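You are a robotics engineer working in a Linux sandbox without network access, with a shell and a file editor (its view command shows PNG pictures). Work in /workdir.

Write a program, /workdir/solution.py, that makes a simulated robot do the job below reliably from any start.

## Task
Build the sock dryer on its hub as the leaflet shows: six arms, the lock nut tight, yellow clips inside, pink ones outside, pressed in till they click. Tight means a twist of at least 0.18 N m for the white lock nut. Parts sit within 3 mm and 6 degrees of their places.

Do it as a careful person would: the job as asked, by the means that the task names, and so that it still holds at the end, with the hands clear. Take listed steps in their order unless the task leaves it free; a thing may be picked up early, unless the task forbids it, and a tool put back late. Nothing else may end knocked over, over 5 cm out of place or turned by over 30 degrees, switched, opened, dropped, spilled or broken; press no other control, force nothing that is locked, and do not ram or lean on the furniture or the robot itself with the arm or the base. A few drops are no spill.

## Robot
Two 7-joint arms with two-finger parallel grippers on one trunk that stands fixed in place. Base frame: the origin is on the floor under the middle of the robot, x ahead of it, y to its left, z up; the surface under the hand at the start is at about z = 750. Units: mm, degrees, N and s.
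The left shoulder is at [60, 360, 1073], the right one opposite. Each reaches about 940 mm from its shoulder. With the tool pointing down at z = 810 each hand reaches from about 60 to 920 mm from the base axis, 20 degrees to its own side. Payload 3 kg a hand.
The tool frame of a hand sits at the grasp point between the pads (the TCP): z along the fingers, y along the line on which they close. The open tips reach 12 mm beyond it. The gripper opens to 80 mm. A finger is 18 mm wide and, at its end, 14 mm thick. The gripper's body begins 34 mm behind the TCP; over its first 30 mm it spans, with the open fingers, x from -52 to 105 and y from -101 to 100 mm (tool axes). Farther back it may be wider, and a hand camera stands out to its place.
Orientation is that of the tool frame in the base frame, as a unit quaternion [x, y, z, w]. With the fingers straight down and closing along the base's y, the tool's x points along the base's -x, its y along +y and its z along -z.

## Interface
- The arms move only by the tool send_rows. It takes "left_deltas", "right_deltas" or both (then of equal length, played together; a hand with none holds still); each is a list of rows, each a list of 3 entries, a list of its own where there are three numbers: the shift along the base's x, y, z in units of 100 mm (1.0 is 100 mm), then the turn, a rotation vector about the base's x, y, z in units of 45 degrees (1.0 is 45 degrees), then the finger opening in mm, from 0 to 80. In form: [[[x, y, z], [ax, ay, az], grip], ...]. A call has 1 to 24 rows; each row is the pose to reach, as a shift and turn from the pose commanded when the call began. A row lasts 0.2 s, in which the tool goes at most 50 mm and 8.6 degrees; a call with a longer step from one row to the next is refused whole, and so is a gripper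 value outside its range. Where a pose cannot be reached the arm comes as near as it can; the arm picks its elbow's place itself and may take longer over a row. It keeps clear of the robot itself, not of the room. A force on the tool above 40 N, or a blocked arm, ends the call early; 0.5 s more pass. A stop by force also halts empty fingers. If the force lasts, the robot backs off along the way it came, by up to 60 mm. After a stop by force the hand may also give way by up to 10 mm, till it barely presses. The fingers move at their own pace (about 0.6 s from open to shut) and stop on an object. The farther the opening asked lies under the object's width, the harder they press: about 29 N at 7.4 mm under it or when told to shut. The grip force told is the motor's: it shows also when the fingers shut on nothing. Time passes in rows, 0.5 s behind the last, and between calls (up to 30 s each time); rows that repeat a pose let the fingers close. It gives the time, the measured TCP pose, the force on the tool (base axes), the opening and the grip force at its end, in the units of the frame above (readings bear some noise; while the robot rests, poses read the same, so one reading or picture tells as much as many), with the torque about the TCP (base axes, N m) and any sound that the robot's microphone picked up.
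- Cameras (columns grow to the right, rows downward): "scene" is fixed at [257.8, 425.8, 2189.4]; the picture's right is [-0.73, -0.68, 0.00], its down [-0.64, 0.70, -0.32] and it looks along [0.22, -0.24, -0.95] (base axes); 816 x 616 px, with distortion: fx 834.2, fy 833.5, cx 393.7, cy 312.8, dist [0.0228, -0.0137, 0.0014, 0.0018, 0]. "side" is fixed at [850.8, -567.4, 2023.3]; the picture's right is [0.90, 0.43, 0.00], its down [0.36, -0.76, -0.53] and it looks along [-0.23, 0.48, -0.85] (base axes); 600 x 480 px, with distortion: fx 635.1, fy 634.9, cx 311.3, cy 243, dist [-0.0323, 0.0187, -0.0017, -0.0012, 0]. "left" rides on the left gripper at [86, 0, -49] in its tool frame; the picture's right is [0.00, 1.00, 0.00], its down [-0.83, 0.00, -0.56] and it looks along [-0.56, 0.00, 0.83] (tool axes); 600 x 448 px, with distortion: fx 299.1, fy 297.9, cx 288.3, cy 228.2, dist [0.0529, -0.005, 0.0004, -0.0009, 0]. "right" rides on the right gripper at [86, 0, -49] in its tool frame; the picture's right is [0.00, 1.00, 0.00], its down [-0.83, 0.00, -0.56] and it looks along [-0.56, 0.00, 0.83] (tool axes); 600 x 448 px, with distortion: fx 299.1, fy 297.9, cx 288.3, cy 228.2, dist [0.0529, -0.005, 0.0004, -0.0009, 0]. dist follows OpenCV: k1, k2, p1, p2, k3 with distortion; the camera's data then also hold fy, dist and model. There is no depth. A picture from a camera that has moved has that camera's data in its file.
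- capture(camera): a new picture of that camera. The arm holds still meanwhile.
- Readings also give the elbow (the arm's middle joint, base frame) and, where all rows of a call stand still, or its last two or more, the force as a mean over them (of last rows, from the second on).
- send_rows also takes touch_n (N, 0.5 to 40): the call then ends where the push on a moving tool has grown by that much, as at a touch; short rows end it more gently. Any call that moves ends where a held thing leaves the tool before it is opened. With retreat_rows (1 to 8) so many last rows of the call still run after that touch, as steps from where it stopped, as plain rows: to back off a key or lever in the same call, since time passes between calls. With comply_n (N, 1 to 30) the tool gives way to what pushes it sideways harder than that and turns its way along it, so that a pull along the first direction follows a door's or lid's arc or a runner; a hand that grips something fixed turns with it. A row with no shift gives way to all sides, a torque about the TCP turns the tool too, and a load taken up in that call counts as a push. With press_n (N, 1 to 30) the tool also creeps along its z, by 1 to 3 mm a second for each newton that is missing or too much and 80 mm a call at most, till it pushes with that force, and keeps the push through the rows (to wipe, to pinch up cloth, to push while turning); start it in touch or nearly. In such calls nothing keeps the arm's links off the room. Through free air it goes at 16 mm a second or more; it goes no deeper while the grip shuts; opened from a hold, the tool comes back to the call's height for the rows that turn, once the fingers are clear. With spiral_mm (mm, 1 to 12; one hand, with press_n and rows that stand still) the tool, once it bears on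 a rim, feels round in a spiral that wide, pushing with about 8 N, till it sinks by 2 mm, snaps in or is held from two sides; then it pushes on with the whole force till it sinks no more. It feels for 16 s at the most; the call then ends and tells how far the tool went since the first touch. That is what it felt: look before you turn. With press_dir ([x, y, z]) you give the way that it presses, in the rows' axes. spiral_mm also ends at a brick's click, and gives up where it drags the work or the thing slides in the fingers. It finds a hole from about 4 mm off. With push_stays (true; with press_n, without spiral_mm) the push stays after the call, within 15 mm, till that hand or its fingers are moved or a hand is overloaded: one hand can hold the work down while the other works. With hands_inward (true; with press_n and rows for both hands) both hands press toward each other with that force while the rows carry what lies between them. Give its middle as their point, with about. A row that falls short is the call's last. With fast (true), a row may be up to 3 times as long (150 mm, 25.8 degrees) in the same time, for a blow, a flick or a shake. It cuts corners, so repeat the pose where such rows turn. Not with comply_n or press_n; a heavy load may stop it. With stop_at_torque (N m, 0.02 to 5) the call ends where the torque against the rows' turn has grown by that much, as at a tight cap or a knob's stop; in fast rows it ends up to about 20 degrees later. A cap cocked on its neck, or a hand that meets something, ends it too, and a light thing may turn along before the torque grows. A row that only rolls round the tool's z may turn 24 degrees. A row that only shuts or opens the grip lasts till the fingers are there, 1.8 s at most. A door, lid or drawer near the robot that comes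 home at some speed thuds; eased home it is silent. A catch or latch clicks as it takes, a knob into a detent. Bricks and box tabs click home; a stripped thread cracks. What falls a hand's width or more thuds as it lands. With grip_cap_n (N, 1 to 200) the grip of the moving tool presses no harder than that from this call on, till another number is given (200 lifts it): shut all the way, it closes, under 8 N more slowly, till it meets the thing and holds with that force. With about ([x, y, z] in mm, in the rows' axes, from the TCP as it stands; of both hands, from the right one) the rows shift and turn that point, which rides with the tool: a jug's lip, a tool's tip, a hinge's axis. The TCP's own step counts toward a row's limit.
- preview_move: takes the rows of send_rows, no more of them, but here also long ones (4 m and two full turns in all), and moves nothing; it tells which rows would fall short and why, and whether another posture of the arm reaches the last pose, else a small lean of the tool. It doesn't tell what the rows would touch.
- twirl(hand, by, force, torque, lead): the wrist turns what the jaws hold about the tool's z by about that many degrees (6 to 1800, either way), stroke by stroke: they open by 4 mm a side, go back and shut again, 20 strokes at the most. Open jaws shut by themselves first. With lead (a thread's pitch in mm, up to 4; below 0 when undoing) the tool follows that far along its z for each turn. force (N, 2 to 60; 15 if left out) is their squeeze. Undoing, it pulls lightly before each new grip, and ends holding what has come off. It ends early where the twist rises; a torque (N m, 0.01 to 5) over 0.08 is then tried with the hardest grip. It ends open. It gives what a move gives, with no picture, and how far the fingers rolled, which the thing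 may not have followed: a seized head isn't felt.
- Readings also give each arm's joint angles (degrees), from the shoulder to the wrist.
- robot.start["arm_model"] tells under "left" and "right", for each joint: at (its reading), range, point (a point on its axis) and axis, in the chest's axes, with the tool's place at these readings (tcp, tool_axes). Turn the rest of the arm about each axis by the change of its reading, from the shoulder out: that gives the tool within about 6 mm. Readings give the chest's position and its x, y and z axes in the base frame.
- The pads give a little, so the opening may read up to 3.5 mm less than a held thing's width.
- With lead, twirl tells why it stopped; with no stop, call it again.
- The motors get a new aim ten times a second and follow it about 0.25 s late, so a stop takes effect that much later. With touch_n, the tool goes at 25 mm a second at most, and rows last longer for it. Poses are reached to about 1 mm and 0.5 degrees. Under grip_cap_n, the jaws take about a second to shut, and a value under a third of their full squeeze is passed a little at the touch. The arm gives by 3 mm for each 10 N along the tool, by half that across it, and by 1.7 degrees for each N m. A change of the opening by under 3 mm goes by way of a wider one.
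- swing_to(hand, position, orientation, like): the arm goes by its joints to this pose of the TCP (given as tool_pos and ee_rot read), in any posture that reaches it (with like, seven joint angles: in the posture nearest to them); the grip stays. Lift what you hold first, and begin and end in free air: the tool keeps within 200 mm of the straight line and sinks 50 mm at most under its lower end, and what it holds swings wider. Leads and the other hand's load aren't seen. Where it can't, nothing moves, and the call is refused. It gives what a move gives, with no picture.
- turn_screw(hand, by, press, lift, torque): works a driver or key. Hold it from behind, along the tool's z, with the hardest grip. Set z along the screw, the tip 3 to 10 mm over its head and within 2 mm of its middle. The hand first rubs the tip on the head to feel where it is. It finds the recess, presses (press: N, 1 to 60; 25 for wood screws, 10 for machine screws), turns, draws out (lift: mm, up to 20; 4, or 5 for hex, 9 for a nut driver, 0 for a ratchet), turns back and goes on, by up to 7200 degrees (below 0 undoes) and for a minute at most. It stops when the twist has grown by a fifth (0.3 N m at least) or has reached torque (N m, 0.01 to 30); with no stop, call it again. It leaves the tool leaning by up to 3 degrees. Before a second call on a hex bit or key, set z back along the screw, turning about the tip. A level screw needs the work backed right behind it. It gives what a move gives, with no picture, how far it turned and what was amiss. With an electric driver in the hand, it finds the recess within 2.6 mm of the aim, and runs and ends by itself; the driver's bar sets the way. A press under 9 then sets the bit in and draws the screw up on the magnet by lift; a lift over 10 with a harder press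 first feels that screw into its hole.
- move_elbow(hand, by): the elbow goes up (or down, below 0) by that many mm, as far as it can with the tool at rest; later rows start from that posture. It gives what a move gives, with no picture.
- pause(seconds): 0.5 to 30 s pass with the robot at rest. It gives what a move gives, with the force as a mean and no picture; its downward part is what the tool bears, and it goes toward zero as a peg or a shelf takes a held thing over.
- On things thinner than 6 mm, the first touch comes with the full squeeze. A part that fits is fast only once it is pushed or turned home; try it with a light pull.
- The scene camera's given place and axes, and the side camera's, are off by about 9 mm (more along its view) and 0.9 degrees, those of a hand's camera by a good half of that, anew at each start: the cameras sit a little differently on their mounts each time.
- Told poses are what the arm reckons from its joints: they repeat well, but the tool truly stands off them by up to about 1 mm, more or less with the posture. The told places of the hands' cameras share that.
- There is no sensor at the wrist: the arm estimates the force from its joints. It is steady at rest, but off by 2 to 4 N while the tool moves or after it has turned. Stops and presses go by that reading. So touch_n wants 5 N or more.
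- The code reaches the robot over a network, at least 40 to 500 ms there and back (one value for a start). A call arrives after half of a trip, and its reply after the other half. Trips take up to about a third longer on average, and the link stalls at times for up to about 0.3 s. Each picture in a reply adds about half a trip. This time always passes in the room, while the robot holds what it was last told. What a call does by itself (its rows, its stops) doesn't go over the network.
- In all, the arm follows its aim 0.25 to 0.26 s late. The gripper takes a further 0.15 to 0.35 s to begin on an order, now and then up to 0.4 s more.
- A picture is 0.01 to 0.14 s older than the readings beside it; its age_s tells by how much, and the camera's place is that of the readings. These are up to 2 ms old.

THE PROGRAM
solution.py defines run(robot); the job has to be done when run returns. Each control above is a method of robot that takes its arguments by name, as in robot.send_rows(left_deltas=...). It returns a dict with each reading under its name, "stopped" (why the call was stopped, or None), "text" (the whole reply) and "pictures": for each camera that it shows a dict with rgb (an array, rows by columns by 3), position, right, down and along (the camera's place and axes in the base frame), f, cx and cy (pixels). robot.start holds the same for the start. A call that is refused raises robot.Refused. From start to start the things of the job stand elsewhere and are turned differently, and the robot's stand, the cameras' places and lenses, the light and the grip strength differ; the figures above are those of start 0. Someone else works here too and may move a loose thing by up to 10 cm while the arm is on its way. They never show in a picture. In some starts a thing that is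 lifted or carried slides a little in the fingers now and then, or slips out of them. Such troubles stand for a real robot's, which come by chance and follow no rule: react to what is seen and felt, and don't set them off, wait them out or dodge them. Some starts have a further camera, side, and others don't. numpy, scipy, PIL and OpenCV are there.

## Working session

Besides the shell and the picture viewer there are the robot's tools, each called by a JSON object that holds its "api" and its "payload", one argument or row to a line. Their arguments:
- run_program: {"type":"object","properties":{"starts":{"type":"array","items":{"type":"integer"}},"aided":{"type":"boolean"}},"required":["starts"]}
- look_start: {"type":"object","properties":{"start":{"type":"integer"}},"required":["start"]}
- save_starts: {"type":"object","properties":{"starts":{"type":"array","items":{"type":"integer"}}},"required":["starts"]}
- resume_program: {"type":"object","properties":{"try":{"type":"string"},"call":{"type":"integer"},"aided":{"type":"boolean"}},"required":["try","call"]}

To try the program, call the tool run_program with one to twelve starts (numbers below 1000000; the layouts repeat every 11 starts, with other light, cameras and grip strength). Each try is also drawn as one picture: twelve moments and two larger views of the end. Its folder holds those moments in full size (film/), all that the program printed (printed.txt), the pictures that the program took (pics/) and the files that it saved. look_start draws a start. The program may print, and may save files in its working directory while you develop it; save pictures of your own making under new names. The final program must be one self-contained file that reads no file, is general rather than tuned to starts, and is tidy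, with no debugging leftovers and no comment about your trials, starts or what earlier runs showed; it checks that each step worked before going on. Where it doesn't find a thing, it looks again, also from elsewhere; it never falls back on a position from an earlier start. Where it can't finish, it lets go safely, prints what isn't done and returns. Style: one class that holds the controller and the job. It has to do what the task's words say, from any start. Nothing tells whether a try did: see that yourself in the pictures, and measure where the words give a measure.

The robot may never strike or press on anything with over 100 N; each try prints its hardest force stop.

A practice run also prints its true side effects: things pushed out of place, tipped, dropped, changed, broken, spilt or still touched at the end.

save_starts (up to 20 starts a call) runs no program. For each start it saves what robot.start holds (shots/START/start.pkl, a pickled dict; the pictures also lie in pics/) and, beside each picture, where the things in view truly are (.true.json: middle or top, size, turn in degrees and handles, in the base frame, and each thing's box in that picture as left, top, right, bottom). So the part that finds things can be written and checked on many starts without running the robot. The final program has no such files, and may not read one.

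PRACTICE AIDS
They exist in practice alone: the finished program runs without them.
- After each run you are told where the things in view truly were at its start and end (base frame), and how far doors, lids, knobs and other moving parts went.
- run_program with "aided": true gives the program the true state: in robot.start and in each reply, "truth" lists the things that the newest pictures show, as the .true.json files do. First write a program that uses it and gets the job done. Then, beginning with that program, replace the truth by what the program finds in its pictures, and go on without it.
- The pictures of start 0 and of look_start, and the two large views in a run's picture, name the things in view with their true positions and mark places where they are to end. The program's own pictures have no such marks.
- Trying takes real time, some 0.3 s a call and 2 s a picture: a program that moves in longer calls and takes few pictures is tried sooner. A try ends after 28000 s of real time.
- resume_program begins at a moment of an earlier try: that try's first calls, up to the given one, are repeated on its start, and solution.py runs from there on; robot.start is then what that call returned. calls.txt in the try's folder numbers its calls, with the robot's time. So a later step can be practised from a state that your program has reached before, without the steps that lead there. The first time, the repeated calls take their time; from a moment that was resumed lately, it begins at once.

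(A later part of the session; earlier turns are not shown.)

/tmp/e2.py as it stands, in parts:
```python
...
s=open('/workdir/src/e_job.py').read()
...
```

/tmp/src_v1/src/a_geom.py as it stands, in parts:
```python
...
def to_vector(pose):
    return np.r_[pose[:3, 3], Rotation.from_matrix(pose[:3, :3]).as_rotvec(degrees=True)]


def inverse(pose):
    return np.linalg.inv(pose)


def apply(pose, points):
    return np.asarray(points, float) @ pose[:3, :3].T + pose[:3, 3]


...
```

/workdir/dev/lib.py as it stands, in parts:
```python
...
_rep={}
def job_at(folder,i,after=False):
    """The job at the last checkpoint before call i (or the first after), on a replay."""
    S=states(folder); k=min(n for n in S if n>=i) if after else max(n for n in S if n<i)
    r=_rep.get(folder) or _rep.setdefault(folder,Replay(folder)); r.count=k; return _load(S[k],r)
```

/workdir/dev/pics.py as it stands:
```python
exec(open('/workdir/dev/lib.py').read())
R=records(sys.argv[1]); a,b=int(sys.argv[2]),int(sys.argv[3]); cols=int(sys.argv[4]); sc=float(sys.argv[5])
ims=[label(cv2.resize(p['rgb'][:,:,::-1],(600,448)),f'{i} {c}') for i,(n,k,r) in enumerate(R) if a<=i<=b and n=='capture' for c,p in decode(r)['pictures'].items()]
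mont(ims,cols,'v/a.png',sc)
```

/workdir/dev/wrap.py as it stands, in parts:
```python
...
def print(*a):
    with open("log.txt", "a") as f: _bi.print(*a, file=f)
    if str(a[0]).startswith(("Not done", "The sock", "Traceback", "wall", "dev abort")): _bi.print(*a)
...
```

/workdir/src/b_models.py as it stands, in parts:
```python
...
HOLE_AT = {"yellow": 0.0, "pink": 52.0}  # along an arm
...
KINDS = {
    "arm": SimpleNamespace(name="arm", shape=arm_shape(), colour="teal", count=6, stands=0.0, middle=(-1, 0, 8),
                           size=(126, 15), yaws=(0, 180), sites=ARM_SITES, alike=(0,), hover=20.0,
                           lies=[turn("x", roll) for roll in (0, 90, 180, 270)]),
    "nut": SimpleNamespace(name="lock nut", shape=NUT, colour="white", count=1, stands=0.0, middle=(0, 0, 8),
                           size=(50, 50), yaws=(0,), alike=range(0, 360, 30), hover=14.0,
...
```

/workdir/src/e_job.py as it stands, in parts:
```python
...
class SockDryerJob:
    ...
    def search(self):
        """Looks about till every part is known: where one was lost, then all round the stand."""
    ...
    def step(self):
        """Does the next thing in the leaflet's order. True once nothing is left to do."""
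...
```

```bash
cd /workdir && grep -n -B8 -A14 "fingers met" runs/016_start47/log.txt | cut -c1-260; grep -n -B8 -A14 "pink clip sits" runs/016_start47/log.txt | cut -c1-260; grep -c "fingers met" runs/01[356]_*/log.txt | grep -v ":0"
```

```text
134-[138 457s]   seen arm [ 0.08 -0.28 -0.   -0.42] score 0.7 view 0.85 col 0.92
135-[138 457s]   seen arm [ 0.26 -1.14  0.   -1.1 ] score 0.87 view 0.88 col 0.95
136-[138 457s]   seen arm [ 0.2   0.3  -0.    0.72] score 0.66 view 0.85 col 0.9
137-[138 457s]   seen arm [-0.42  0.25 -0.    0.69] score 0.72 view 0.83 col 0.92
138-[138 457s]   seen arm [-0.53  0.33 -0.    0.61] score 0.82 view 0.86 col 0.97
139-[138 457s] PICK yellow clip right [ 507. -249.  766.    0.   -0.  -14.] site (0, 0, 38) [1. 0. 0.] lean 0 twist 0 cost 28
140-[140 466s]   hover [-0.05 -0.22  0.   -0.   -0.   -0.26] d 129.9 known True
141-    [141] send_rows: stopped in row 9 (right hand): the force on the tool changed by as much as was asked | 
142:Planning anew: the fingers met something on their way in.
143-[143 472s] PICK yellow clip right [ 507. -249.  766.    0.    0.  -14.] site (0, 0, 38) [1. 0. 0.] lean 12 twist 0 cost 34
144-[145 476s]   hover [-0.33 -0.35  0.07 -0.18 -0.   -0.84] d 128.7 known True
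145-[146 480s]   grip 12.2 38.7 [-0.3  0.6  0.3] [ 0.32 -0.2   0.23 -0.11 -0.16  0.3 ]
146-[147 482s]   to seat [743. -59.] cost 35
147-[149 485s]   load [-0.59 -0.03  0.13 -0.25  0.18 -0.08] score 0.5 merit 0.49 0.53
148-[149 485s]   seen arm [-0.55  0.22 -0.    0.95] score 0.84 view 0.86 col 0.95
149-    [150] send_rows:  | heard: snap
150-[150 489s]   insert [-0.62  0.6   0.42] F [-3.1 -0.7  7.1] snap
151-[153 492s]   seen yellow clip [ 0.08  0.86  0.   -0.45] score 0.51 view 1.0 col 0.69
152-[153 492s] PICK yellow clip right [ 553. -248.  766.    0.   -0.  -11.] site (0, 0, 38) [1. 0. 0.] lean 0 twist 0 cost 29
153-[155 496s]   hover [-0.02 -0.08 -0.   -0.   -0.   -0.89] d 129.89 known True
154-[156 500s]   grip 12.2 39.2 [0.  1.3 1.3] [-0.94 -0.17 -0.82  0.1   0.24  0.05]
155-[157 502s]   to seat [597. -55.] cost 30
156-[159 504s]   load [ 1.07  0.07  0.6   0.42 -0.49  0.  ] score 0.55 merit 0.5 0.54
241-[217 611s]   seen yellow clip [  0.14   0.1    0.   179.01] score 0.61 view 1.0 col 0.77
242-[217 611s]   seen yellow clip [-0.   -0.02  0.   -0.61] score 0.7 view 1.0 col 0.78
243-[217 611s] PICK pink clip right [ 699. -371.  766.   -0.   -0.   -1.] site (0, 0, 38) [0. 1. 0.] lean 12 twist 0 cost 19
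244-[219 618s]   hover [ 0.45  0.28 -0.1  -0.31 -0.   -1.45] d 129.23 known True
245-[220 622s]   grip 11.7 38.6 [ 0.   0.6 -0.3] [ 0.06  0.32 -0.84  0.22  0.07  0.25]
246-[221 624s]   to seat [785. -29.] cost 44
247-[223 628s]   load [-2.25 -0.02  2.71 -0.07  9.8  -0.06] score 0.8 merit 0.6 0.74
248-[223 628s]   seen arm [-0.34 -0.14 -0.    0.56] score 0.91 view 0.21 col 0.95
249:Planning anew: the pink clip sits in the fingers otherwise than planned.
250-[223 628s]   to seat [ 673. -237.] cost 3
251-[225 632s]   load [ 1.91  0.02 -1.07 -0.02 -9.42 -0.18] score 0.77 merit 0.48 0.76
252-[225 632s]   seen arm [-0.27  0.46 -0.    0.65] score 0.84 view 0.54 col 0.95
253:Planning anew: the pink clip sits in the fingers otherwise than planned.
254-[225 632s]   to seat [ 673. -237.] cost 0
255-[227 634s]   load [ 0.69  0.02 -0.35  0.04 -0.56 -0.11] score 0.66 merit 0.66 0.7
256-[227 634s]   seen arm [-0.48  0.38  0.    0.4 ] score 0.84 view 0.48 col 0.92
257-    [228] send_rows:  | heard: snap
258-[228 638s]   insert [-0.13 -0.36  0.66] F [-0.7  2.4  7. ] snap
259-[231 640s]   seen pink clip [   0.1     0.15    0.   -179.53] score 0.69 view 1.0 col 0.94
260-[231 640s] PICK pink clip right [ 673. -468.  766.    0.   -0.   22.] site (0, 0, 38) [0. 1. 0.] lean 12 twist 0 cost 19
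261-[233 645s]   hover [ 0.91 -0.62 -0.19  0.71 -0.    3.32] d 128.55 known True
262-[234 649s]   grip 11.7 38.5 [-1.4 -1.4 -0.3] [ 0.13  0.75 -1.27  0.24  0.05 -0.08]
263-[235 650s]   to seat [786. -29.] cost 45
264-[237 655s]   load [ 1.21  0.05  1.93 -0.25 -3.05 -0.06] score 0.76 merit 0.56 0.7
265-[237 655s]   seen arm [-0.2   0.14 -0.    0.64] score 0.9 view 0.23 col 0.95
266-[239 656s]   load [ 0.32 -0.01 -0.15  0.05 -0.99 -0.03] score 0.71 merit 0.68 0.72
267-[239 656s]   seen arm [-0.4   0.21 -0.    0.61] score 0.92 view 0.22 col 0.96
runs/016_start47/log.txt:1
runs/016_start54/log.txt:1
```

```bash
cd /workdir && python3 dev/pics.py runs/016_start47 222 228 3 1.0; sed -n 708,768p src/e_job.py; sed -n 862,912p src/e_job.py
```

```text
    def see_load(self, hand, shot):
        """Finds how the part truly sits between the fingers."""
        part, frame = hand.load, shot.tool @ PAD
        kind, held = part.kind, inverse(PAD) @ part.hold
        self.cover(shot, kind.shape, frame @ held, part)
        spread = (2, 0.3, 2, 0.3, 4, 8 if part.grasp.site.play else 0.3)
        slides = [shift(z=-6), shift(z=6), shift(-6), shift(6), turn("y", -10), turn("y", 10)]
        slides += [turn("z", angle) for angle in (-12, 12) if part.grasp.site.play]

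        def judge(pose, coarse=()):
            pose, score = refit([shot], kind, [pose], spread, frame, coarse)
            return score - coverage(shot, kind.shape, pose, kind.colour)[2], score, pose

        merit, score, pose = judge(frame @ held)
        first = merit  #DEV
        if score < 0.8:
            rough = max((judge(frame @ slide @ held, (16, 8, 4)) for slide in slides), key=lambda found: found[0])[2]
            foot = shift(*(rough - frame)[:3, 3]) @ frame
            polished = [judge(foot @ turn("y", angle) @ inverse(foot) @ rough) for angle in (-4, 0, 4)]
            merit, score, pose = max([(merit + 0.04, score, pose)] + polished, key=lambda found: found[0])
        self.log("  load", to_vector(inverse(frame) @ pose @ inverse(held)), "score", score, "merit", first, merit)  #DEV
        if score > 0.45:
            part.hold = inverse(shot.tool) @ pose
        part.pose = shot.tool @ part.hold

    def see_goal(self, shot, goal):
        """Where the picture shows a goal: a seat moves with the hub or the arm that it is on."""
        if not goal.final:
            return goal.pose
        if goal.base:
            self.see_mounted(shot, goal.base)
        else:
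            self.see_hub(shot)
        return self.seat_pose(goal)

    def inspect(self):
        """Looks the work over from above, and notices any part that has left its seat."""
        views = [(cost, hand, pose) for hand in self.hands
                 for cost, _, pose in self.views(hand, apply(self.jig, (0, 0, ARM_TOP)), 290, (20, 30))]
        if not views:
            raise RuntimeError("the work cannot be seen from above")
        _, hand, pose = min(views, key=lambda view: view[0])
        self.travel(hand, pose, 80)
        shot = self.snap(hand)
        self.see_hub(shot)
        self.hub = self.hub @ turn("z", slot_yaw(shot, self.hub @ shift(z=ARM_TOP), (34, 36, 38, 40)))
        self.log("  yaw", to_vector(inverse(self.jig) @ self.hub)[5])  #DEV
        for seat in self.seats:
            if seat.part and seat.kind is not KINDS["nut"]:
                self.see_mounted(shot, seat)

    def crooked(self):
        """The seats whose arms have swung aside on their pins, the worst first."""
        def stray(seat):
            return abs(apply(inverse(self.hub @ seat.local) @ seat.part.pose, (HOLE_AT["pink"], 0, 0))[1])

        return sorted((seat for seat in self.seats if seat.kind is KINDS["arm"] and stray(seat) > STRAY),
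                      key=stray, reverse=True)

    # ------------------------------------------------------------ handling the parts

    def insert(self, hand, start, target, goal):
        """Lowers the load by touch, feeling for the hole if it lands on the rim. True if it went home."""
        def height():
            self.check_load(hand)
            self.log("  insert", (self.tool(hand) - target)[:3, 3], "F", self.force(hand) - hand.idle, self.heard)  #DEV
            return self.tool(hand)[2, 3] - target[2, 3]

        def press(**options):
            self.move(hand, hand.aim, hand.aim, hand.aim, press_dir=[0, 0, -1], **options)
            self.take_stock(hand)
            return height()

        self.heard = ""
        if goal.final and goal.kind is KINDS["nut"]:
            self.move(hand, start, shift(z=-10) @ target, pace=2, touch_n=6)
            return -5 < height() < 2
        self.move(hand, start, shift(z=-3 if goal.final else -0.5) @ target, pace=2.5, touch_n=11)
        high = height() > 2.2
        if high and (goal.final or goal.kind.stands) and "snap" not in self.heard:
            high = press(press_n=12, spiral_mm=4) > 2.2
        if not (goal.final and goal.kind.stands):
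            return not (high and goal.final)
        if not high and "snap" not in self.heard:
            press(press_n=20)
        return "snap" in self.heard

    def let_go(self, hand):
        """Takes the push off the part, opens and draws the fingers up."""
        part, hand.load = hand.load, None
        part.hold, opening = None, part.grasp.site.width + 12
        self.move(hand, shift(z=0.3 * max((self.force(hand) - hand.idle)[2], 0)) @ hand.aim, opening)
        self.set_fingers(hand, opening)
        self.move(hand, shift(z=36) @ hand.aim, pace=18)

    def deliver(self, plan):
        """Brings what a hand holds to its seat or its rest."""
        hand, part, goal = plan.pick.hand, plan.pick.part, plan.goal
        self.log("  to", "seat" if goal.final else "REST", goal.pose[:2, 3].round(), "cost", round(plan.cost))  #DEV
        self.put_down(hand, goal, plan.yaw)
        if not goal.final:
            self.let_go(hand)
            part.astray = True
            return
        part.seat, goal.part = goal, part
        if part.kind is KINDS["nut"]:
            hand.load = part.hold = None
            self.tighten(hand, goal)
        else:
            self.let_go(hand)
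            self.see_mounted(self.snap(hand), goal)
```

View /workdir/v/a.png

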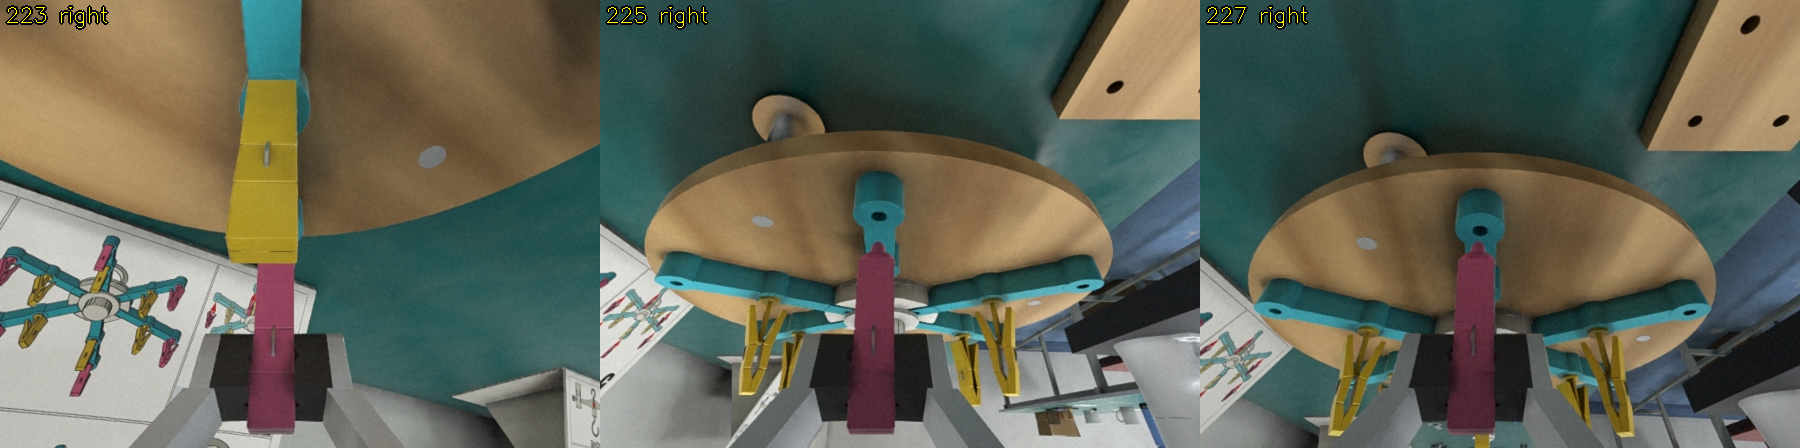

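```bash
cd /workdir && sed -n 540,600p src/e_job.py; sed -n 831,861p src/e_job.py; sed -n 327,340p src/e_job.py; sed -n 1020,1122p src/e_job.py
```

```text
    def carries(self, picks, goals, spare=1.0):
        """Every way to bring a part from one of its picks to one of the goals, the cheapest first."""
        plans, cloud = [], self.obstacles(*(pick.part for pick in picks))
        for hand in self.hands:
            options, index, poses, openings, spots = [], {}, [], [], []
            for pick, goal in product([pick for pick in picks if pick.hand is hand], goals):
                for yaw in goal.kind.alike:
                    pose = goal.pose @ turn("z", yaw) @ inverse(pick.grasp.hold)
                    if pose[2, 2] < -0.6:
                        number = index.setdefault(tuple((pose * [25, 25, 25, 0.5]).round().ravel()), len(poses))
                        options.append((pick, goal, yaw, number))
                        if number == len(poses):
                            poses.append(pose)
                            openings.append(pick.grasp.site.width + 12)
                            spots.append(goal.pose[:3, 3])
            if poses:
                ways = np.tile([0, 0, 30.0], (len(poses), 1))
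                costs, joints = self.effort(hand, poses, ways, openings, cloud, spare)
                eyes = (shift(z=goals[0].kind.hover) @ poses @ hand.camera)[:, :3, 3]
                sight = cKDTree(cloud).query(np.linspace(spots, eyes, 24)[8:], distance_upper_bound=9)[0].min(0)
                costs += 25 * (sight < 5)
                plans += [SimpleNamespace(pick=pick, goal=goal, yaw=yaw, effort=costs[number] + pick.grasp.cost,
                                          cost=pick.cost + costs[number] + goal.cost
                                          + 0.03 * abs(joints[number, 6] - pick.wrist))
                          for pick, goal, yaw, number in options if np.isfinite(costs[number])]
        return sorted(plans, key=lambda plan: plan.cost)

    def rests(self, kind, seats):
        """Free places where a part can be set down, to be gripped anew and mounted from there."""
        if kind.stands:
            poses = self.rack_holes
        else:
            poses = [self.jig @ turn("z", angle) @ shift(120) @ turn("z", yaw)
                     for angle, yaw in product(range(30, 360, 60), kind.yaws)]
        others = np.vstack([apply(part.pose, part.kind.shape.cloud) for part in self.parts])
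        for pose in poses:
            if box_distance(apply(inverse(pose), others), kind.shape.boxes) > 6:
                onward = self.carries(self.picks(SimpleNamespace(kind=kind, pose=pose), PLAIN), seats)
                if onward:
                    yield SimpleNamespace(kind=kind, pose=pose, final=False, cost=onward[0].cost + DETOUR)

    def plan(self, kind, parts, choice=USUAL):
        """Which of these parts to move next: straight to a seat, the hardest seat first, or else to a rest."""
        seats, table = self.open_seats(kind), []
        for part in parts:
            direct = self.carries(self.picks(part, PLAIN), seats)
            if not direct or direct[0].cost > DETOUR / 2:
                direct = self.carries(self.picks(part, choice)[:40], seats, choice.spare) or direct
            table.append([next((plan for plan in direct if plan.goal is seat), None) for seat in seats])
        pairs = zip(*linear_sum_assignment([[plan.cost if plan else 400 for plan in row] for row in table]))
        plans = [table[row][column] for row, column in pairs if table[row][column]]
        easy = [plan for plan in plans if plan.cost < 1.5 * DETOUR]
        if easy:
            return min(easy, key=lambda plan: plan.cost - 2 * plan.effort)
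        rests = list(self.rests(kind, seats))
        for part in parts:
            plans += self.carries(self.picks(part, choice, seating=False)[:30], rests, choice.spare)[:1]
        if plans:
            return min(plans, key=lambda plan: plan.cost)
        return None

    def mountable(part):
        """Whether a part can be mounted as it is held; the nut has to lie on the axis that the wrist turns about."""
        centred = part.hold[2, 2] < -0.9985 and abs(apply(part.hold, (0, 0, 15))[0]) < 2
        return part.grasp.seats and (centred or part.kind is not KINDS["nut"])

    def put_down(self, hand, goal, yaw):
        """Carries the load over its goal, lines the two up by eye and lowers it till it sits."""
        part, tries = hand.load, 0
        above, place = shift(z=part.kind.hover), goal.pose @ turn("z", yaw)
        planned = target = place @ inverse(part.hold)
        for _ in range(6):
            self.travel(hand, above @ target)
            shot, hand.idle = self.snap(hand), self.force(hand)
            self.see_load(hand, shot)
            place = self.see_goal(shot, goal) @ turn("z", yaw)
            target = place @ inverse(part.hold)
            if np.any(np.array(gap(target, planned)) > (8, 6)) or goal.final and not self.mountable(part):
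                raise RuntimeError(f"the {part.kind.name} sits in the fingers otherwise than planned")
            if np.any(np.array(gap(above @ target, hand.aim)) > (4, 3)):
                continue
            if self.insert(hand, above @ target, target, goal):
                part.pose = place
                return
            self.move(hand, shift(z=5) @ hand.aim, above @ target, pace=8)
            self.check_load(hand)
            tries += 1
            if tries == 3:
                break
        self.mishaps.append((hand.name, target))
        raise RuntimeError(f"the {part.kind.name} did not go into its place")

    def cover(self, shot, shape, pose, but=None):
        """Marks in a picture what stands in front of a shape at this pose."""
        eye, points = shot.pose[:3, 3], apply(pose, shape.cloud)
        shot.hidden = shot.fingers | (shot.stand if points[:, 2].mean() < self.jig[2, 3] else 0)
        things = [(part.kind.shape, part.pose) for part in self.parts if part is not but]
        for other, place in things + ([] if shape is HUB else [(HUB, self.hub)]):
            if np.linalg.norm(np.cross(place[:3, 3] - eye, unit(points - eye)), axis=1).min() < 70:
                local = apply(inverse(place), eye), apply(inverse(place), points)
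                depths = [entry(faces, *local) for faces in other.planes]
                front = [corners for corners, depth in zip(other.solids, depths)
                         if (depth < 0.99).sum() > 0.5 * np.isfinite(depth).sum()]
                if front:
                    shot.hidden = shot.hidden | silhouette(shot, SimpleNamespace(solids=front), place, 2)

    def carry_on(self, hand):
        """Plans for a part that a hand holds: to a seat or a rest, by way of the other hand if need be."""
        part = hand.load
        grasp = SimpleNamespace(hold=part.hold, site=part.grasp.site, cost=0.0)
        picks = [SimpleNamespace(hand=hand, part=part, grasp=grasp, wrist=self.joints(hand)[6], cost=0.0)]
        seats = self.open_seats(part.kind)
        plans = self.carries(picks, seats, TIGHT.spare) if self.mountable(part) else []
        if not plans or plans[0].cost > DETOUR:
            rests = list(self.rests(part.kind, seats))
            plans += self.carries(picks, rests, TIGHT.spare) + self.carries(list(self.meetings(hand)), seats + rests)
        if not plans:
            self.lay_down(hand)
            return
        plan = min(plans, key=lambda plan: plan.cost)
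        if plan.pick.hand is not hand:
            self.hand_over(hand, plan.pick)
        self.deliver(plan)

    # ------------------------------------------------------------ the job

    def prepare(self):
        """Finds the hub, calibrates both cameras on it and surveys the bench."""
        for hand in self.hands:
            hand.offset, hand.bias, hand.calibrated = np.zeros(3), np.zeros(3), False
        first, shots = self.find_jig(), []
        for hand in sorted(self.hands, key=lambda hand: hand is not first):
            shots += self.calibrate(hand)
            for place in self.around(290, HANDS[hand.name] * np.array([110, 55])):
                if shot := self.look(place):
                    self.notice(shot)
                    shots.append(shot)
        self.jig = self.hub = find_legs(shots, self.jig)
        self.leaflet = find_leaflet(shots, self.jig)
        self.log("jig", to_vector(self.jig), "leaflet", to_vector(self.leaflet))  #DEV
        self.search()
        self.surveyed = True
        self.search()

    def mount(self, kind):
        """Moves one part of a kind, first any that has gone astray."""
        if self.leads or not self.loose(kind):
            self.search()
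        loose = self.loose(kind)
        for part in loose:
            if part.doubted and (pose := self.examine(kind, apply(part.pose, kind.middle), part)) is not None:
                part.pose, part.seen_from, part.astray = pose, 0, True
            part.doubted = False
        astray = [part for part in loose if part.astray]
        for parts in [astray] * (0 < len(astray) < len(loose)) + [loose] * bool(loose):
            if self.bring(kind, parts) or self.shove(parts):
                return
        raise RuntimeError(f"no further {kind.name} " + ("can be reached" if loose else "was found"))

    def step(self):
        """Does the next thing in the leaflet's order. True once nothing is left to do."""
        due = next((seat.kind for seat in self.seats if not seat.part), None)
        laden = next((hand for hand in self.hands if hand.load), None)
        if not self.surveyed:
            self.prepare()
        elif laden and laden.load.kind is due:
            self.carry_on(laden)
        elif laden:
            self.lay_down(laden)
        elif not self.tight and not self.open_seats(KINDS["nut"]):
            self.return_to_nut()
        elif due is not self.stage:
            self.inspect()
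            crooked = self.crooked() if self.tight and self.corrections < MOST_CORRECTIONS else []
            if not any(self.straighten(seat) for seat in crooked):
                self.stage = due
        elif due:
            self.mount(due)
        return self.stage is None

    def build(self):
        """Steps on till the job is done or nothing has got on for a while; then frees and clears the hands."""
        best = idle = 0
        while idle < PATIENCE:
            try:
                self.checkpoint()  #DEV
                if self.step():
                    break
            except SETBACKS as trouble:
                print(f"Planning anew: {trouble}.")
            done = sum(seat.part is not None for seat in self.seats) + self.corrections
            best, idle = max(best, done), 0 if done > best else idle + 1
        for hand, _ in product(self.hands, range(2)):
            try:
                if hand.load:
                    self.lay_down(hand)
                self.park(hand)
            except SETBACKS as trouble:
                print(f"While clearing the hands: {trouble}.")
        self.report()

    def report(self):
        undone = [f"{count} x {kind.name} not mounted" for kind in KINDS.values()
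                  if (count := sum(seat.kind is kind and not seat.part for seat in self.seats))]
        undone += ["the lock nut is not tight"] * (not self.tight)
        undone = undone or ["an arm stands a little crooked"] * bool(self.crooked())
        print("Not done: " + "; ".join(undone) + "." if undone else "The sock dryer is built.")
```

```bash
cd /workdir && cat > dev/t24.py <<'EOF'
import glob,re,numpy as np
np.set_printoptions(suppress=True,precision=2,linewidth=200)
n=0;rows=[]
for f in sorted(glob.glob('runs/01[356]_*/log.txt')):
    L=open(f).read().splitlines(); kind=None
    for i,l in enumerate(L):
        if ' PICK ' in l: kind=l.split('PICK ')[1].split()[0]
        if '  load' in l and kind in('pink','yellow'):
            v=np.array(l.split('load [')[1].split(']')[0].split(),float)
            m=re.search(r'view ([\d.]+)',L[i+1]); view=float(m.group(1)) if m else -1
            ins=next((x for x in L[i:i+14] if ' insert ' in x),'')
            rows.append((kind,view,v))
            if abs(v[4])>3 or abs(v[0])>2.5 or abs(v[2])>2.5: print(f[5:16],kind,l.strip()[:110],'view',view,ins[ins.find('insert'):][:70])
for k in('pink','yellow'):
    r=[x for x in rows if x[0]==k]; print(k,len(r),np.histogram([x[1] for x in r],[-2,0,.15,.3,.45,.6,1.1])[0])
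EOF
python3 dev/t24.py; grep -h "stopped in row" runs/01[356]_*/log.txt | sed 's/.*hand): //' | cut -c1-50 | sort | uniq -c; grep -h "Planning anew" runs/01[356]_*/log.txt | sort | uniq -c
```

```text
013_start18 yellow [173 536s]   load [ 0.04  0.13  2.75  0.23 -1.3   0.14] score 0.86 merit 0.65 0.86 view 0.65 insert [-0.17 -0.18  1.41] F [-1.4 -1.1  1. ] snap
013_start18 pink [247 687s]   load [-1.44  0.09  6.32  0.15 -0.95 -0.03] score 0.72 merit 0.31 0.72 view 0.35 insert [0.86 0.27 7.18] F [-1.2 -0.8  2.9] 
013_start18 pink [286 782s]   load [-1.99  0.75 -0.39 -0.57  8.19  0.64] score 0.2 merit -0.11 -0.06 view -1 insert [ 0.14 -0.32  0.13] F [-1.5  3.5  5.9] snap
013_start18 pink [295 804s]   load [-5.4   0.17 -0.19  0.13  9.82  0.02] score 0.79 merit 0.43 0.79 view 0.62 insert [ 0.14 -0.32  0.13] F [-1.5  3.5  5.9] snap
013_start21 yellow [207 718s]   load [0.04 0.15 4.21 0.1  0.   0.19] score 0.76 merit 0.32 0.76 view 0.71 insert [ 0.25 -0.09  0.27] F [ 0.8 -1.2  7.1] snap
013_start26 pink [224 807s]   load [-0.41 -0.04  6.37 -0.13 -4.15 -0.24] score 0.56 merit 0.12 0.56 view 0.74 insert [ 0.6 -0.2 -0.5] F [0.7 3.6 0.9] snap
013_start27 pink [272 758s]   load [-2.82  0.14  0.53 -1.07  2.67 -0.23] score 0.61 merit 0.54 0.59 view 0.76 insert [-0.01  0.2   0.18] F [-2.7 -0.2  8.4] snap
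015_start34 yellow [172 521s]   load [ 1.22  0.06  3.13 -0.11 -3.93 -0.04] score 0.7 merit 0.61 0.7 view 0.43 insert [ 0.06  0.23 -1.62] F [-1.8  0.   4.1] snap
015_start35 yellow [365 1096s]   load [ 0.25  0.05 -0.79  0.02 -3.28 -0.07] score 0.8 merit 0.66 0.79 view 0.73 insert [ 0.81 -0.1   2.71] F [-0.7 -2.5 10.5] 
015_start37 yellow [203 689s]   load [-0.82  0.14  2.71 -0.1  -1.17 -0.1 ] score 0.71 merit 0.64 0.7 view 0.47 insert [ 0.42  0.93 -1.09] F [-2.5 -1.8  4. ] snap
015_start37 pink [273 842s]   load [ 2.04  0.05  5.2   0.39 -0.3   0.21] score 0.73 merit 0.35 0.73 view 0.41 insert [ 0.33 -0.36  0.68] F [ 0.8 -5.3  6.8] snap
015_start38 pink [249 705s]   load [-1.43 -0.06  4.75  0.65  0.88  0.51] score 0.58 merit 0.15 0.54 view 0.7 insert [-0.25  0.18 -0.41] F [ 1.3 -1.1  4.7] snap
015_start38 pink [261 729s]   load [-1.37  0.05  0.76 -0.08  3.1   0.16] score 0.52 merit 0.49 0.53 view 0.73 insert [0.28 0.18 0.67] F [-4.4 -3.4  6.5] snap
016_start46 pink [245 789s]   load [-0.79  0.05  2.68  0.32  0.14 -0.  ] score 0.91 merit 0.53 0.91 view 0.31 insert [ 0.16 -0.29 -0.33] F [-2.5  1.4  5.8] snap
016_start47 pink [223 628s]   load [-2.25 -0.02  2.71 -0.07  9.8  -0.06] score 0.8 merit 0.6 0.74 view 0.21 insert [-0.13 -0.36  0.66] F [-0.7  2.4  7. ] snap
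016_start47 pink [225 632s]   load [ 1.91  0.02 -1.07 -0.02 -9.42 -0.18] score 0.77 merit 0.48 0.76 view 0.54 insert [-0.13 -0.36  0.66] F [-0.7  2.4  7. ] snap
016_start47 pink [237 655s]   load [ 1.21  0.05  1.93 -0.25 -3.05 -0.06] score 0.76 merit 0.56 0.7 view 0.23 insert [ 0.48  0.04 -0.32] F [2.5 1.9 7.1] snap
016_start53 pink [265 793s]   load [-0.09  0.18  3.4   0.18 -0.24  0.07] score 0.84 merit 0.56 0.84 view 0.48 insert [-0.29  0.16  0.43] F [0.2 2.6 5.1] snap
016_start57 yellow [160 589s]   load [-0.23  0.06  2.99  0.02  0.51  0.02] score 0.84 merit 0.44 0.83 view 0.71 insert [0.07 0.51 0.22] F [-2.2 -0.9  7.6] snap
016_start57 pink [214 709s]   load [-1.02  0.07  3.8   0.02 -0.2   0.07] score 0.87 merit 0.55 0.87 view 0.58 insert [0.13 0.66 0.17] F [1.9 0.1 9.4] snap
pink 221 [  3   0  13 121  50  34]
yellow 257 [  2   0   0  54  54 147]
     13 it sank and bears again, or is held from two sides
    121 the force on the tool changed by as much as was as
      1 the force on the tool passed its limit at 40 N (th
      4 the held thing left the tool | 
      7 the held thing left the tool | heard: thud
      8 Planning anew: the arm is not where it was seen.
      6 Planning anew: the arm sits in the fingers otherwise than planned.
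      9 Planning anew: the arm slipped out of the left hand.
      1 Planning anew: the arm slipped out of the right hand.
      2 Planning anew: the fingers met something on their way in.
      2 Planning anew: the lock nut is not where it was seen.
      1 Planning anew: the lock nut sits in the fingers otherwise than planned.
      1 Planning anew: the lock nut slipped out of the right hand.
      3 Planning anew: the pink clip sits in the fingers otherwise than planned.
      2 Planning anew: the pink clip slipped out of the right hand.
      7 Planning anew: the yellow clip did not go into its place.
      2 Planning anew: the yellow clip is not where it was seen.
```

```bash
cd /workdir && ls runs/016_start44 runs/016_start44/film; ls runs/016_start44/pics | head; ls dev; sed -n 641,694p src/e_job.py; sed -n 913,965p src/e_job.py; cat start0/pics/000_scene.json | head -50
```

```text
runs/016_start44:
calls.txt
film
film.png
log.txt
pics
printed.txt
record.pk
solution.py
states.txt

runs/016_start44/film:
00_0s.png
01_24s.png
02_53s.png
03_89s.png
04_126s.png
05_159s.png
06_200s.png
07_262s.png
08_353s.png
09_649s.png
10_809s.png
11_958s.png
000_left.json
000_left.png
000_right.json
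000_right.png
000_scene.json
000_scene.png
000_side.json
000_side.png
004_right.json
004_right.png
ba0.py
base.py
brief.sh
build.py
calls.py
cam.py
col.py
col2.py
ed.py
ex1.py
fake.py
geo1.py
geo1_cam.pk
geo1_tool.pk
geo2.py
insp.py
lay.py
layouts0.pk
lib.py
m1.py
m2.py
mc.py
mc2.py
mont.py
old
pics.py
simplan.py
state.py
t1.py
t10.py
t11.py
t13.py
t14.py
t15.py
t16.py
t17.py
t18.py
t19.py
t2.py
t20.py
t21.py
t22.py
t23.py
t24.py
t3.py
t4.py
t5.py
t6.py
t7.py
t8.py
t9.py
trk.py
wrap.py
x_drop.py
x_nut.py
x_state.py
x_survey.py
x_twist.py
    def seat_pose(self, seat):
        pose = (seat.base.part.pose if seat.base else self.hub) @ seat.local
        return swung(pose, -NUT_DRAG) if seat.kind is KINDS["arm"] else pose

    def open_seats(self, kind):
        seats = [seat for seat in self.seats if seat.kind is kind and not seat.part]
        for seat in seats:
            seat.pose = self.seat_pose(seat)
        return seats

    # ------------------------------------------------------------ watching the work

    def see_hub(self, shot):
        """Follows the hub, which has some play in its stand."""
        self.cover(shot, HUB, self.hub)
        in_view = coverage(shot, HUB, self.hub, "white")[0]
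        pose, agreement = max((fit([shot], HUB, self.hub @ turn("z", yaw), self.hub, SNUG) for yaw in (-1, 0, 1)),
                              key=lambda found: found[1])
        self.log("  hub", to_vector(inverse(self.jig) @ pose)[[0, 1, 5]], "score", agreement, "view", in_view)  #DEV
        if in_view > 0.2 and agreement > 0.65 and max(gap(pose, self.jig)) < 3.5:
            self.hub = pose

    def see_mounted(self, shot, seat):
        """Follows a mounted arm with its clips, or a mounted clip; notices if it is gone."""
        part, kind = seat.part, seat.kind
        self.cover(shot, kind.shape, part.pose, part)
        if seat.base:
            pose, score = refit([shot], kind, [part.pose], SNUG, coarse=(5,))
        else:
            guesses = [swung(self.hub @ seat.local, angle) for angle in (0, -2, 2)] + [part.pose]
            pose, score = refit([shot], kind, guesses, SNUG, guesses[0] @ shift(PIN_RADIUS - ARM_RADIUS), coarse=())
        in_view, coloured, _ = coverage(shot, kind.shape, pose, kind.colour)
        self.log("  seen", kind.name, to_vector(inverse(self.hub @ seat.local if not seat.base else self.seat_pose(seat)) @ pose)[[0, 1, 2, 5]], "score", score, "view", in_view, "col", coloured)  #DEV
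        clamped = self.tight and not seat.base
        if in_view > 0.6 and coloured < (0.15 if seat.base else 0.4) and not clamped:
            self.forget(part)
            raise RuntimeError(f"the {kind.name} does not sit in its place")
        if in_view > 0.15 and score > 0.5:
            for other in self.seats:
                if other.base is seat and other.part:
                    other.part.pose = pose @ inverse(part.pose) @ other.part.pose
            part.pose = pose

    def see_nut(self, shot, nut):
        """Finds how high the nut is on the stud. Tells whether it is seen there."""
        self.cover(shot, NUT, nut.pose, nut)
        guesses = [self.hub @ shift(z=z) for z in np.arange(ARM_TOP, STUD_TOP + 1, 1.5)]
        pose, agreement = max((fit([shot], NUT, guess, guess, (0.5, 0.5, 3, 1, 1, 0.01)) for guess in guesses),
                              key=lambda found: found[1])
        self.log("  nut", to_vector(inverse(self.hub) @ pose), "score", agreement)  #DEV
        if agreement > 0.5:
            nut.pose = pose
        return agreement > 0.5

    def tighten(self, hand, seat):
        """Screws the nut, which lies between the fingers, down onto the arms till it is tight."""
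        nut, upright = seat.part, turn("z", heading(hand.aim)) @ DOWN
        for _ in range(8):
            self.call("twirl", hand=hand.name, by=720, lead=THREAD_LEAD, torque=NUT_TORQUE)
            self.take_stock(hand)
            stiff = "torque asked for" in (self.reading["stopped"] or "")
            self.log("  twirl", self.tool(hand)[:3, 3], self.opening(hand), self.force(hand), self.joints(hand), self.heard)  #DEV
            seen = self.see_nut(self.snap(hand), nut)
            height = (nut.pose - self.hub)[2, 3] - ARM_TOP
            if stiff and height < 1.5:
                self.tight = True
                break
            if not seen:
                break
            self.move(hand, shift(*self.hub[:2, 3], nut.pose[2, 3] + 17) @ upright, pace=3, touch_n=9)
            if stiff:
                self.call("twirl", hand=hand.name, by=-360, lead=-THREAD_LEAD)
                self.take_stock(hand)
        self.set_fingers(hand, 55)
        self.move(hand, shift(z=36) @ hand.aim, pace=18)
        if not self.tight:
            raise RuntimeError("the lock nut is not yet tight")

    def return_to_nut(self):
        """Takes up the tightening again; a nut that is not seen on the stud counts as lost."""
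        seat = next(seat for seat in self.seats if seat.kind is KINDS["nut"])
        picks = self.picks(seat.part, PLAIN)
        if picks:
            hand, grasp = picks[0].hand, picks[0].grasp
            self.travel(hand, grasp.pose @ APPROACH, grasp.opening)
            if self.see_nut(self.snap(hand), seat.part):
                self.grip(hand, grasp, shift(*(seat.part.pose - grasp.pose @ grasp.hold)[:3, 3]) @ grasp.pose)
                self.tighten(hand, seat)
                return
        self.forget(seat.part)
        raise RuntimeError("the lock nut is not on the stud")

    def straighten(self, seat):
        """Swings a crooked arm back by gripping it, or its outer clip, where that ought to be. False if it cannot."""
        outer = [other.part for other in self.seats if other.base is seat][-1]
        part, place = (outer, CLIP_SITES[0]) if outer else (seat.part, ARM_SITES[1])
        for pick in self.picks(part, USUAL):
            if pick.grasp.site is place and not pick.grasp.twist:
                self.corrections += 1
                self.log("STRAIGHTEN", seat.part.pose[:2, 3].round())  #DEV
                pose = self.hub @ seat.local @ inverse(seat.part.pose) @ pick.grasp.pose
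                self.travel(pick.hand, pose @ APPROACH, pick.grasp.opening + 4)
                self.grip(pick.hand, pick.grasp, pose)
                self.withdraw(pick.hand, pick.grasp, pose)
                return True
        return False

{"position": [257.8, 425.8, 2189.4], "right": [-0.7347, -0.6784, 0.0], "down": [-0.6426, 0.6959, -0.3206], "along": [0.2175, -0.2355, -0.9472], "f": 834.2, "cx": 393.7, "cy": 312.8, "fy": 833.5, "dist": [0.0228, -0.0137, 0.0014, 0.0018, 0], "model": "radial", "age_s": 0.1}
```

View /workdir/start0/pics/000_scene.png

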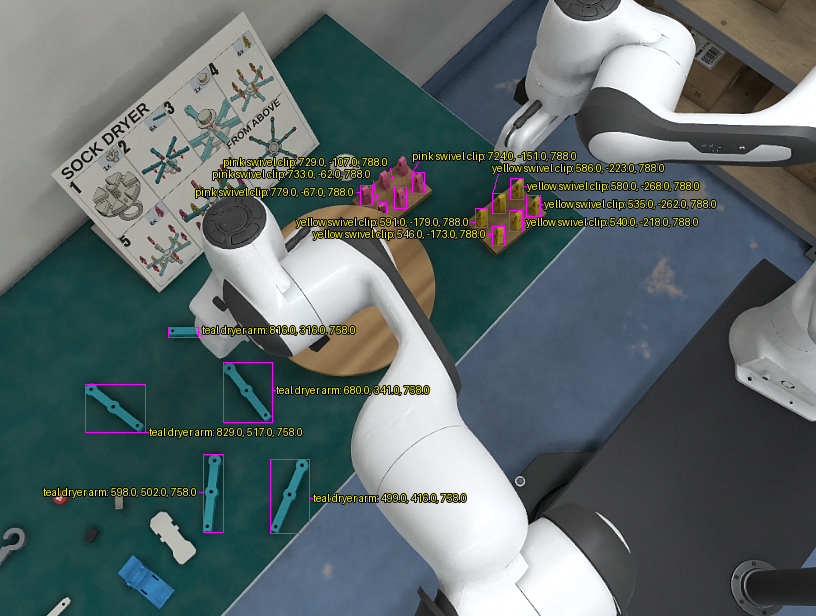

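```bash
cd /workdir && cat > dev/t25.py <<'EOF'
exec(open('/workdir/dev/lib.py').read())
for d in sorted(sum([glob.glob(a) for a in sys.argv[1:]],[])):
    job=job_at(d,10**6); job.log=lambda *a:None
    try: job.step()
    except End as e: print(e)
    v=to_vector(inverse(job.jig)@job.hub)
    arms=[s for s in job.seats if s.kind is KINDS['arm']]
    rel=[apply(inverse(job.hub@s.local)@s.part.pose,(HOLE_AT['pink'],0,0))[1] for s in arms]
    wor=[apply(inverse(job.jig@s.local)@s.part.pose,(HOLE_AT['pink'],0,0))[1] for s in arms]
    print(d[5:],'jig',to_vector(job.jig)[[0,1,5]].round(1),'hub',v[[0,1,5]].round(1),'rel',np.round(rel,1),'world',np.round(wor,1),job.corrections,flush=True)
    _rep.clear()
EOF
python3 dev/t25.py 'runs/016_*'; grep -n "STRAY\|NUT_DRAG\|MOST_CORR\|PATIENCE" src/*.py | head; sed -n 10,26p src/e_job.py
```

```text
016_start44 jig [669.6 100.4  30.2] hub [-0.   0.3  1. ] rel [ 0.4 -0.3 -0.9 -0.   0.3  0.3] world [2.9 2.2 1.3 1.9 2.4 2.7] 0
016_start45 jig [519.7  49.7  30. ] hub [-0.3  0.7  0.1] rel [ 1.1  1.7  0.4  1.4 -0.3  0.3] world [ 2.   2.5  0.5  1.  -0.6  0.6] 0
016_start46 jig [669.8 -49.8  29.9] hub [ 0.5  0.5 -0.2] rel [ 1.5  1.5 -0.1 -1.4  1.   1.3] world [ 1.3  0.7 -1.3 -2.5  0.6  1.3] 3
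016_start47 jig [669.2 -99.8  30. ] hub [-0.  -0.   0.7] rel [ 1.7 -0.9 -1.5  1.3  1.3  1.1] world [3.4 0.8 0.3 3.  3.  2.8] 5
016_start48 jig [669.7  49.8  30.1] hub [ 0.4  0.9 -0.4] rel [1.1 1.6 1.8 1.3 2.1 1.9] world [ 1.   0.8  0.1 -0.5  1.   1.7] 4
016_start49 jig [ 620.1 -100.3   30. ] hub [-0.3 -0.3 -0.5] rel [ 0.3 -0.   1.8  1.5  2.2  1.8] world [-1.2 -1.1  1.1  0.6  0.9  0.1] 4
016_start50 jig [569.7 -49.5  30. ] hub [ 0.8  0.4 -0.2] rel [ 1.7  1.7 -0.1  0.1  0.5  0.3] world [ 1.6  0.6 -1.6 -0.9  0.3  0.6] 4
016_start51 jig [420.   50.5  30.1] hub [-0.1 -0.1  0.5] rel [ 0.4 -0.1  0.   0.1  1.2  0.9] world [1.5 1.1 1.3 1.4 2.4 2. ] 6
016_start52 jig [ 719.5 -100.1   29.8] hub [0.3 0.7 0.3] rel [ 0.   1.  -0.6 -0.8  0.2 -0.1] world [ 1.5  1.9 -0.5 -0.8  0.8  1.2] 5
016_start53 jig [620.  -50.   29.9] hub [ 0.1 -0.3  0.6] rel [-0.9  0.8 -0.1 -0.5 -1.1 -2. ] world [ 0.1  1.9  1.3  1.2  0.5 -0.7] 0
016_start54 jig [670.4 -50.1  30.1] hub [ 0.7 -0.2 -0.1] rel [1.8 1.4 0.5 1.4 2.2 1.7] world [ 1.2  0.4 -0.4  1.3  2.6  1.9] 0
016_start57 jig [670.3 -50.5  30. ] hub [0.4 0.3 0.3] rel [ 1.7  0.6  0.   1.4 -0.5  0.2] world [2.7 1.2 0.2 1.7 0.3 1.3] 0
src/b_models.py:9:NUT_DRAG = 1.2  # how far the nut swings the arms about their pins as it is screwed down
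src/b_models.py:13:STRAY = 2.3  # an arm whose outer hole stands farther aside than this is straightened
src/b_models.py:31:PATIENCE = 14  # steps in a row that may pass without progress
src/b_models.py:32:MOST_CORRECTIONS = 18  # of crooked arms
src/e_job.py:643:        return swung(pose, -NUT_DRAG) if seat.kind is KINDS["arm"] else pose
src/e_job.py:764:        return sorted((seat for seat in self.seats if seat.kind is KINDS["arm"] and stray(seat) > STRAY),
src/e_job.py:1087:            crooked = self.crooked() if self.tight and self.corrections < MOST_CORRECTIONS else []
src/e_job.py:1097:        while idle < PATIENCE:
    def __init__(self, robot):
        self.robot, self.reading, self.heard = robot, robot.start, ""
        self.jig = self.hub = self.leaflet = None
        self.hands, self.parts, self.leads, self.mishaps = [], [], [], []
        self.rack_holes, self.bare_spots = [], []
        self.seats, self.stage, self.corrections = make_seats(), KINDS["arm"], 0
        self.surveyed = self.tight = False
        for name, side in HANDS.items():
            hand = SimpleNamespace(name=name, chain=make_chain(robot.start, name), grip=80.0, load=None, casts=[],
                                   rest=shift(270, 460 * side, FREE_Z + 160) @ DOWN, parked=False, idle=np.zeros(3),
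                                   offset=np.zeros(3), bias=np.zeros(3), mount=np.eye(4), calibrated=False, stuck=False)
            hand.aim = self.tool(hand)
            hand.camera = inverse(hand.aim) @ make_shot(robot.start["pictures"][name]).told
            self.hands.append(hand)

    # ------------------------------------------------------------ moving
```

```bash
cd /workdir && cat dev/state.py dev/build.py dev/wrap.py; cut -d' ' -f1 runs/016_start44/states.txt | tail -3; cut -d' ' -f1 runs/016_start47/states.txt | tail -3; grep -n "CLIP_SITES =" -A4 src/b_models.py; grep -h -A9 STRAIGHTEN runs/016_start50/log.txt | tail -12 | cut -c1-120
```

```text
import io as _io, pickle as _pickle, base64 as _b64, zlib as _zlib
def _shared():
    t = {"k" + n: k for n, k in KINDS.items()}
    t.update({"s%s%d" % (n, i): s for n, k in KINDS.items() for i, s in enumerate(k.sites)})
    return t
def _dump(job):
    ids = {id(v): k for k, v in _shared().items()}
    class P(_pickle.Pickler):
        def persistent_id(self, o): return ids.get(id(o))
    f = _io.BytesIO(); P(f).dump({k: v for k, v in vars(job).items() if k not in ("robot", "reading", "latest", "log")})
    return _b64.b64encode(_zlib.compress(f.getvalue())).decode()
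def _load(text, robot):
    class U(_pickle.Unpickler):
        def persistent_load(self, k): return _shared()[k]
    job = SockDryerJob.__new__(SockDryerJob); vars(job).update(U(_io.BytesIO(_zlib.decompress(_b64.b64decode(text)))).load())
    job.robot, job.reading, job.latest = robot, robot.start, None
    return job
"""build.py [final | extra files...]: writes solution.py"""
import sys,glob
final='final' in sys.argv
text=''.join(open(f).read() for f in sorted(glob.glob('/workdir/src/*.py')))
if final:
    text=''.join(l for l in text.splitlines(True) if '#DEV' not in l)
else:
    text+=open('/workdir/dev/wrap.py').read()+''.join(open(f).read() for f in sys.argv[1:])
open('/workdir/solution.py','w').write(text); compile(text,'s','exec'); print(len(text.splitlines()),'lines')


# ---- development only
import pickle as _pickle, time as _time, traceback as _tb, io as _io, base64 as _b64, zlib as _zlib
np.set_printoptions(suppress=True, linewidth=220, precision=2)
_LIMIT = dict(time=2200, idle=7, stop=None)
import builtins as _bi
def print(*a):
    with open("log.txt", "a") as f: _bi.print(*a, file=f)
    if str(a[0]).startswith(("Not done", "The sock", "Traceback", "wall", "dev abort")): _bi.print(*a)
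class _Abort(BaseException): pass
def _log(self, *a):
    print("[%d %.0fs]" % (getattr(self.robot, "count", 0), self.reading["time_s"]), *[round(float(x), 2) if isinstance(x, (float, np.floating)) else x for x in a])
def _shared():
    t = {"k" + n: k for n, k in KINDS.items()}
    t.update({"s%s%d" % (n, i): s for n, k in KINDS.items() for i, s in enumerate(k.sites)})
    return t
def _dump(job):
    ids = {id(v): k for k, v in _shared().items()}
    class P(_pickle.Pickler):
        def persistent_id(self, o): return ids.get(id(o))
    f = _io.BytesIO(); d = {k: v for k, v in vars(job).items() if k not in ("robot", "latest", "log")}
    d["reading"] = {k: v for k, v in job.reading.items() if k not in ("pictures", "truth", "arm_model")}
    P(f).dump(d)
    return _b64.b64encode(_zlib.compress(f.getvalue())).decode()
def _load(text, robot):
    class U(_pickle.Unpickler):
        def persistent_load(self, k): return _shared()[k]
    job = SockDryerJob.__new__(SockDryerJob); vars(job).update(U(_io.BytesIO(_zlib.decompress(_b64.b64decode(text)))).load())
    job.robot = robot
    return job
_seen = dict(best=0, idle=0)
def _checkpoint(self):
    with open("states.txt", "a") as f: f.write("%d %s\n" % (self.robot.count, _dump(self)))
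    n = sum(s.part is not None for s in self.seats) + self.corrections
    _seen.update(idle=0 if n > _seen["best"] else _seen["idle"] + 1, best=max(n, _seen["best"]))
    if self.reading["time_s"] > _LIMIT["time"] or _seen["idle"] > _LIMIT["idle"] or _LIMIT["stop"] and _LIMIT["stop"](self, n): raise _Abort("dev abort at %d mounted" % n)
SockDryerJob.log, SockDryerJob.checkpoint = _log, _checkpoint
class Recorder:
    def __init__(self, robot):
        self._r, self.start, self.Refused, self.count = robot, robot.start, robot.Refused, 0
        self._f = open("record.pk", "wb"); self._put("start", {}, robot.start)
    def _put(self, name, kw, r):
        r = dict(r)
        r["pictures"] = {c: {**p, "rgb": cv2.imencode(".png", np.ascontiguousarray(p["rgb"]), [cv2.IMWRITE_PNG_COMPRESSION, 1])[1]} for c, p in (r.get("pictures") or {}).items()}
        _pickle.dump((name, kw, r), self._f); self._f.flush()
    def __getattr__(self, name):
        def call(**kw):
            self.count += 1
            try: r = getattr(self._r, name)(**kw)
            except self.Refused as e:
                self._put(name, kw, {"refused": str(e)}); raise
            self._put(name, kw, r)
            skip = ("left_", "right_", "chest", "time_s", "stops so far", "left joints", "right joints", "stopped")
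            extra = [l for l in r["text"].split("\n") if not l.startswith(skip)]
            if name != "capture" and (extra or r["stopped"]): print("    [%d] %s:" % (self.count, name), (r["stopped"] or "").split(";")[0], "|", " | ".join(extra)[:300])
            return r
        return call
_run = globals().get("run")
def run(robot):
    t = _time.time()
    try: _run(Recorder(robot))
    except _Abort as e: print(e)
    except Exception: print(_tb.format_exc())
    print("wall", round(_time.time() - t), "cpu", round(_time.process_time()))
265
276
287
263
273
283
113:CLIP_SITES = [site((0, 0, 38 + higher), yaw, width, cost + 3 * higher, slack=10, play=play) for higher in (0, 5)
114-              for yaw, width, cost, play in ((90, 12, 0, 0), (0, 13, 15, 0), (43, 17.5, 35, 5), (137, 17.5, 35, 5))]
115-CLIP_SITES += [site((0, 0, 14), 90, 12, cost=20, skew=20, seats=False), site((0, 0, 8), 0, 22.8, cost=20, seats=False),
116-               site((0, 0, 30), 90, 12, cost=30, skew=45, seats=False),
117-               site((0, 0, 35), 0, 13.5, cost=30, skew=38, seats=False),
[161 578s]   seen arm [ 0.13 -0.17 -0.    0.03] score 0.71 view 0.84 col 0.92
--
[286 838s] STRAIGHTEN [644.  -5.]
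[288 845s]   grip 11.8 42.1 [-0.4 -0.3  0.4] [ 0.66  0.57 -0.11  0.3   0.2   0.03]
[292 850s]   hub [0.79 0.43 0.24] score 0.76 view 0.28
[292 850s]   yaw -0.24
[292 850s]   seen arm [-0.02  0.81 -0.    0.99] score 0.79 view 0.36 col 0.91
[292 850s]   seen arm [0.54 0.98 0.   0.75] score 0.62 view 0.41 col 0.9
[292 850s]   seen arm [-0.5   0.09  0.   -0.26] score 0.61 view 0.42 col 0.85
[292 850s]   seen arm [0.04 0.05 0.   0.06] score 0.9 view 0.45 col 0.95
[292 850s]   seen arm [-0.47  0.13 -0.    0.35] score 0.6 view 0.45 col 0.87
[292 850s]   seen arm [-0.44  0.12 -0.    0.21] score 0.61 view 0.44 col 0.87
```

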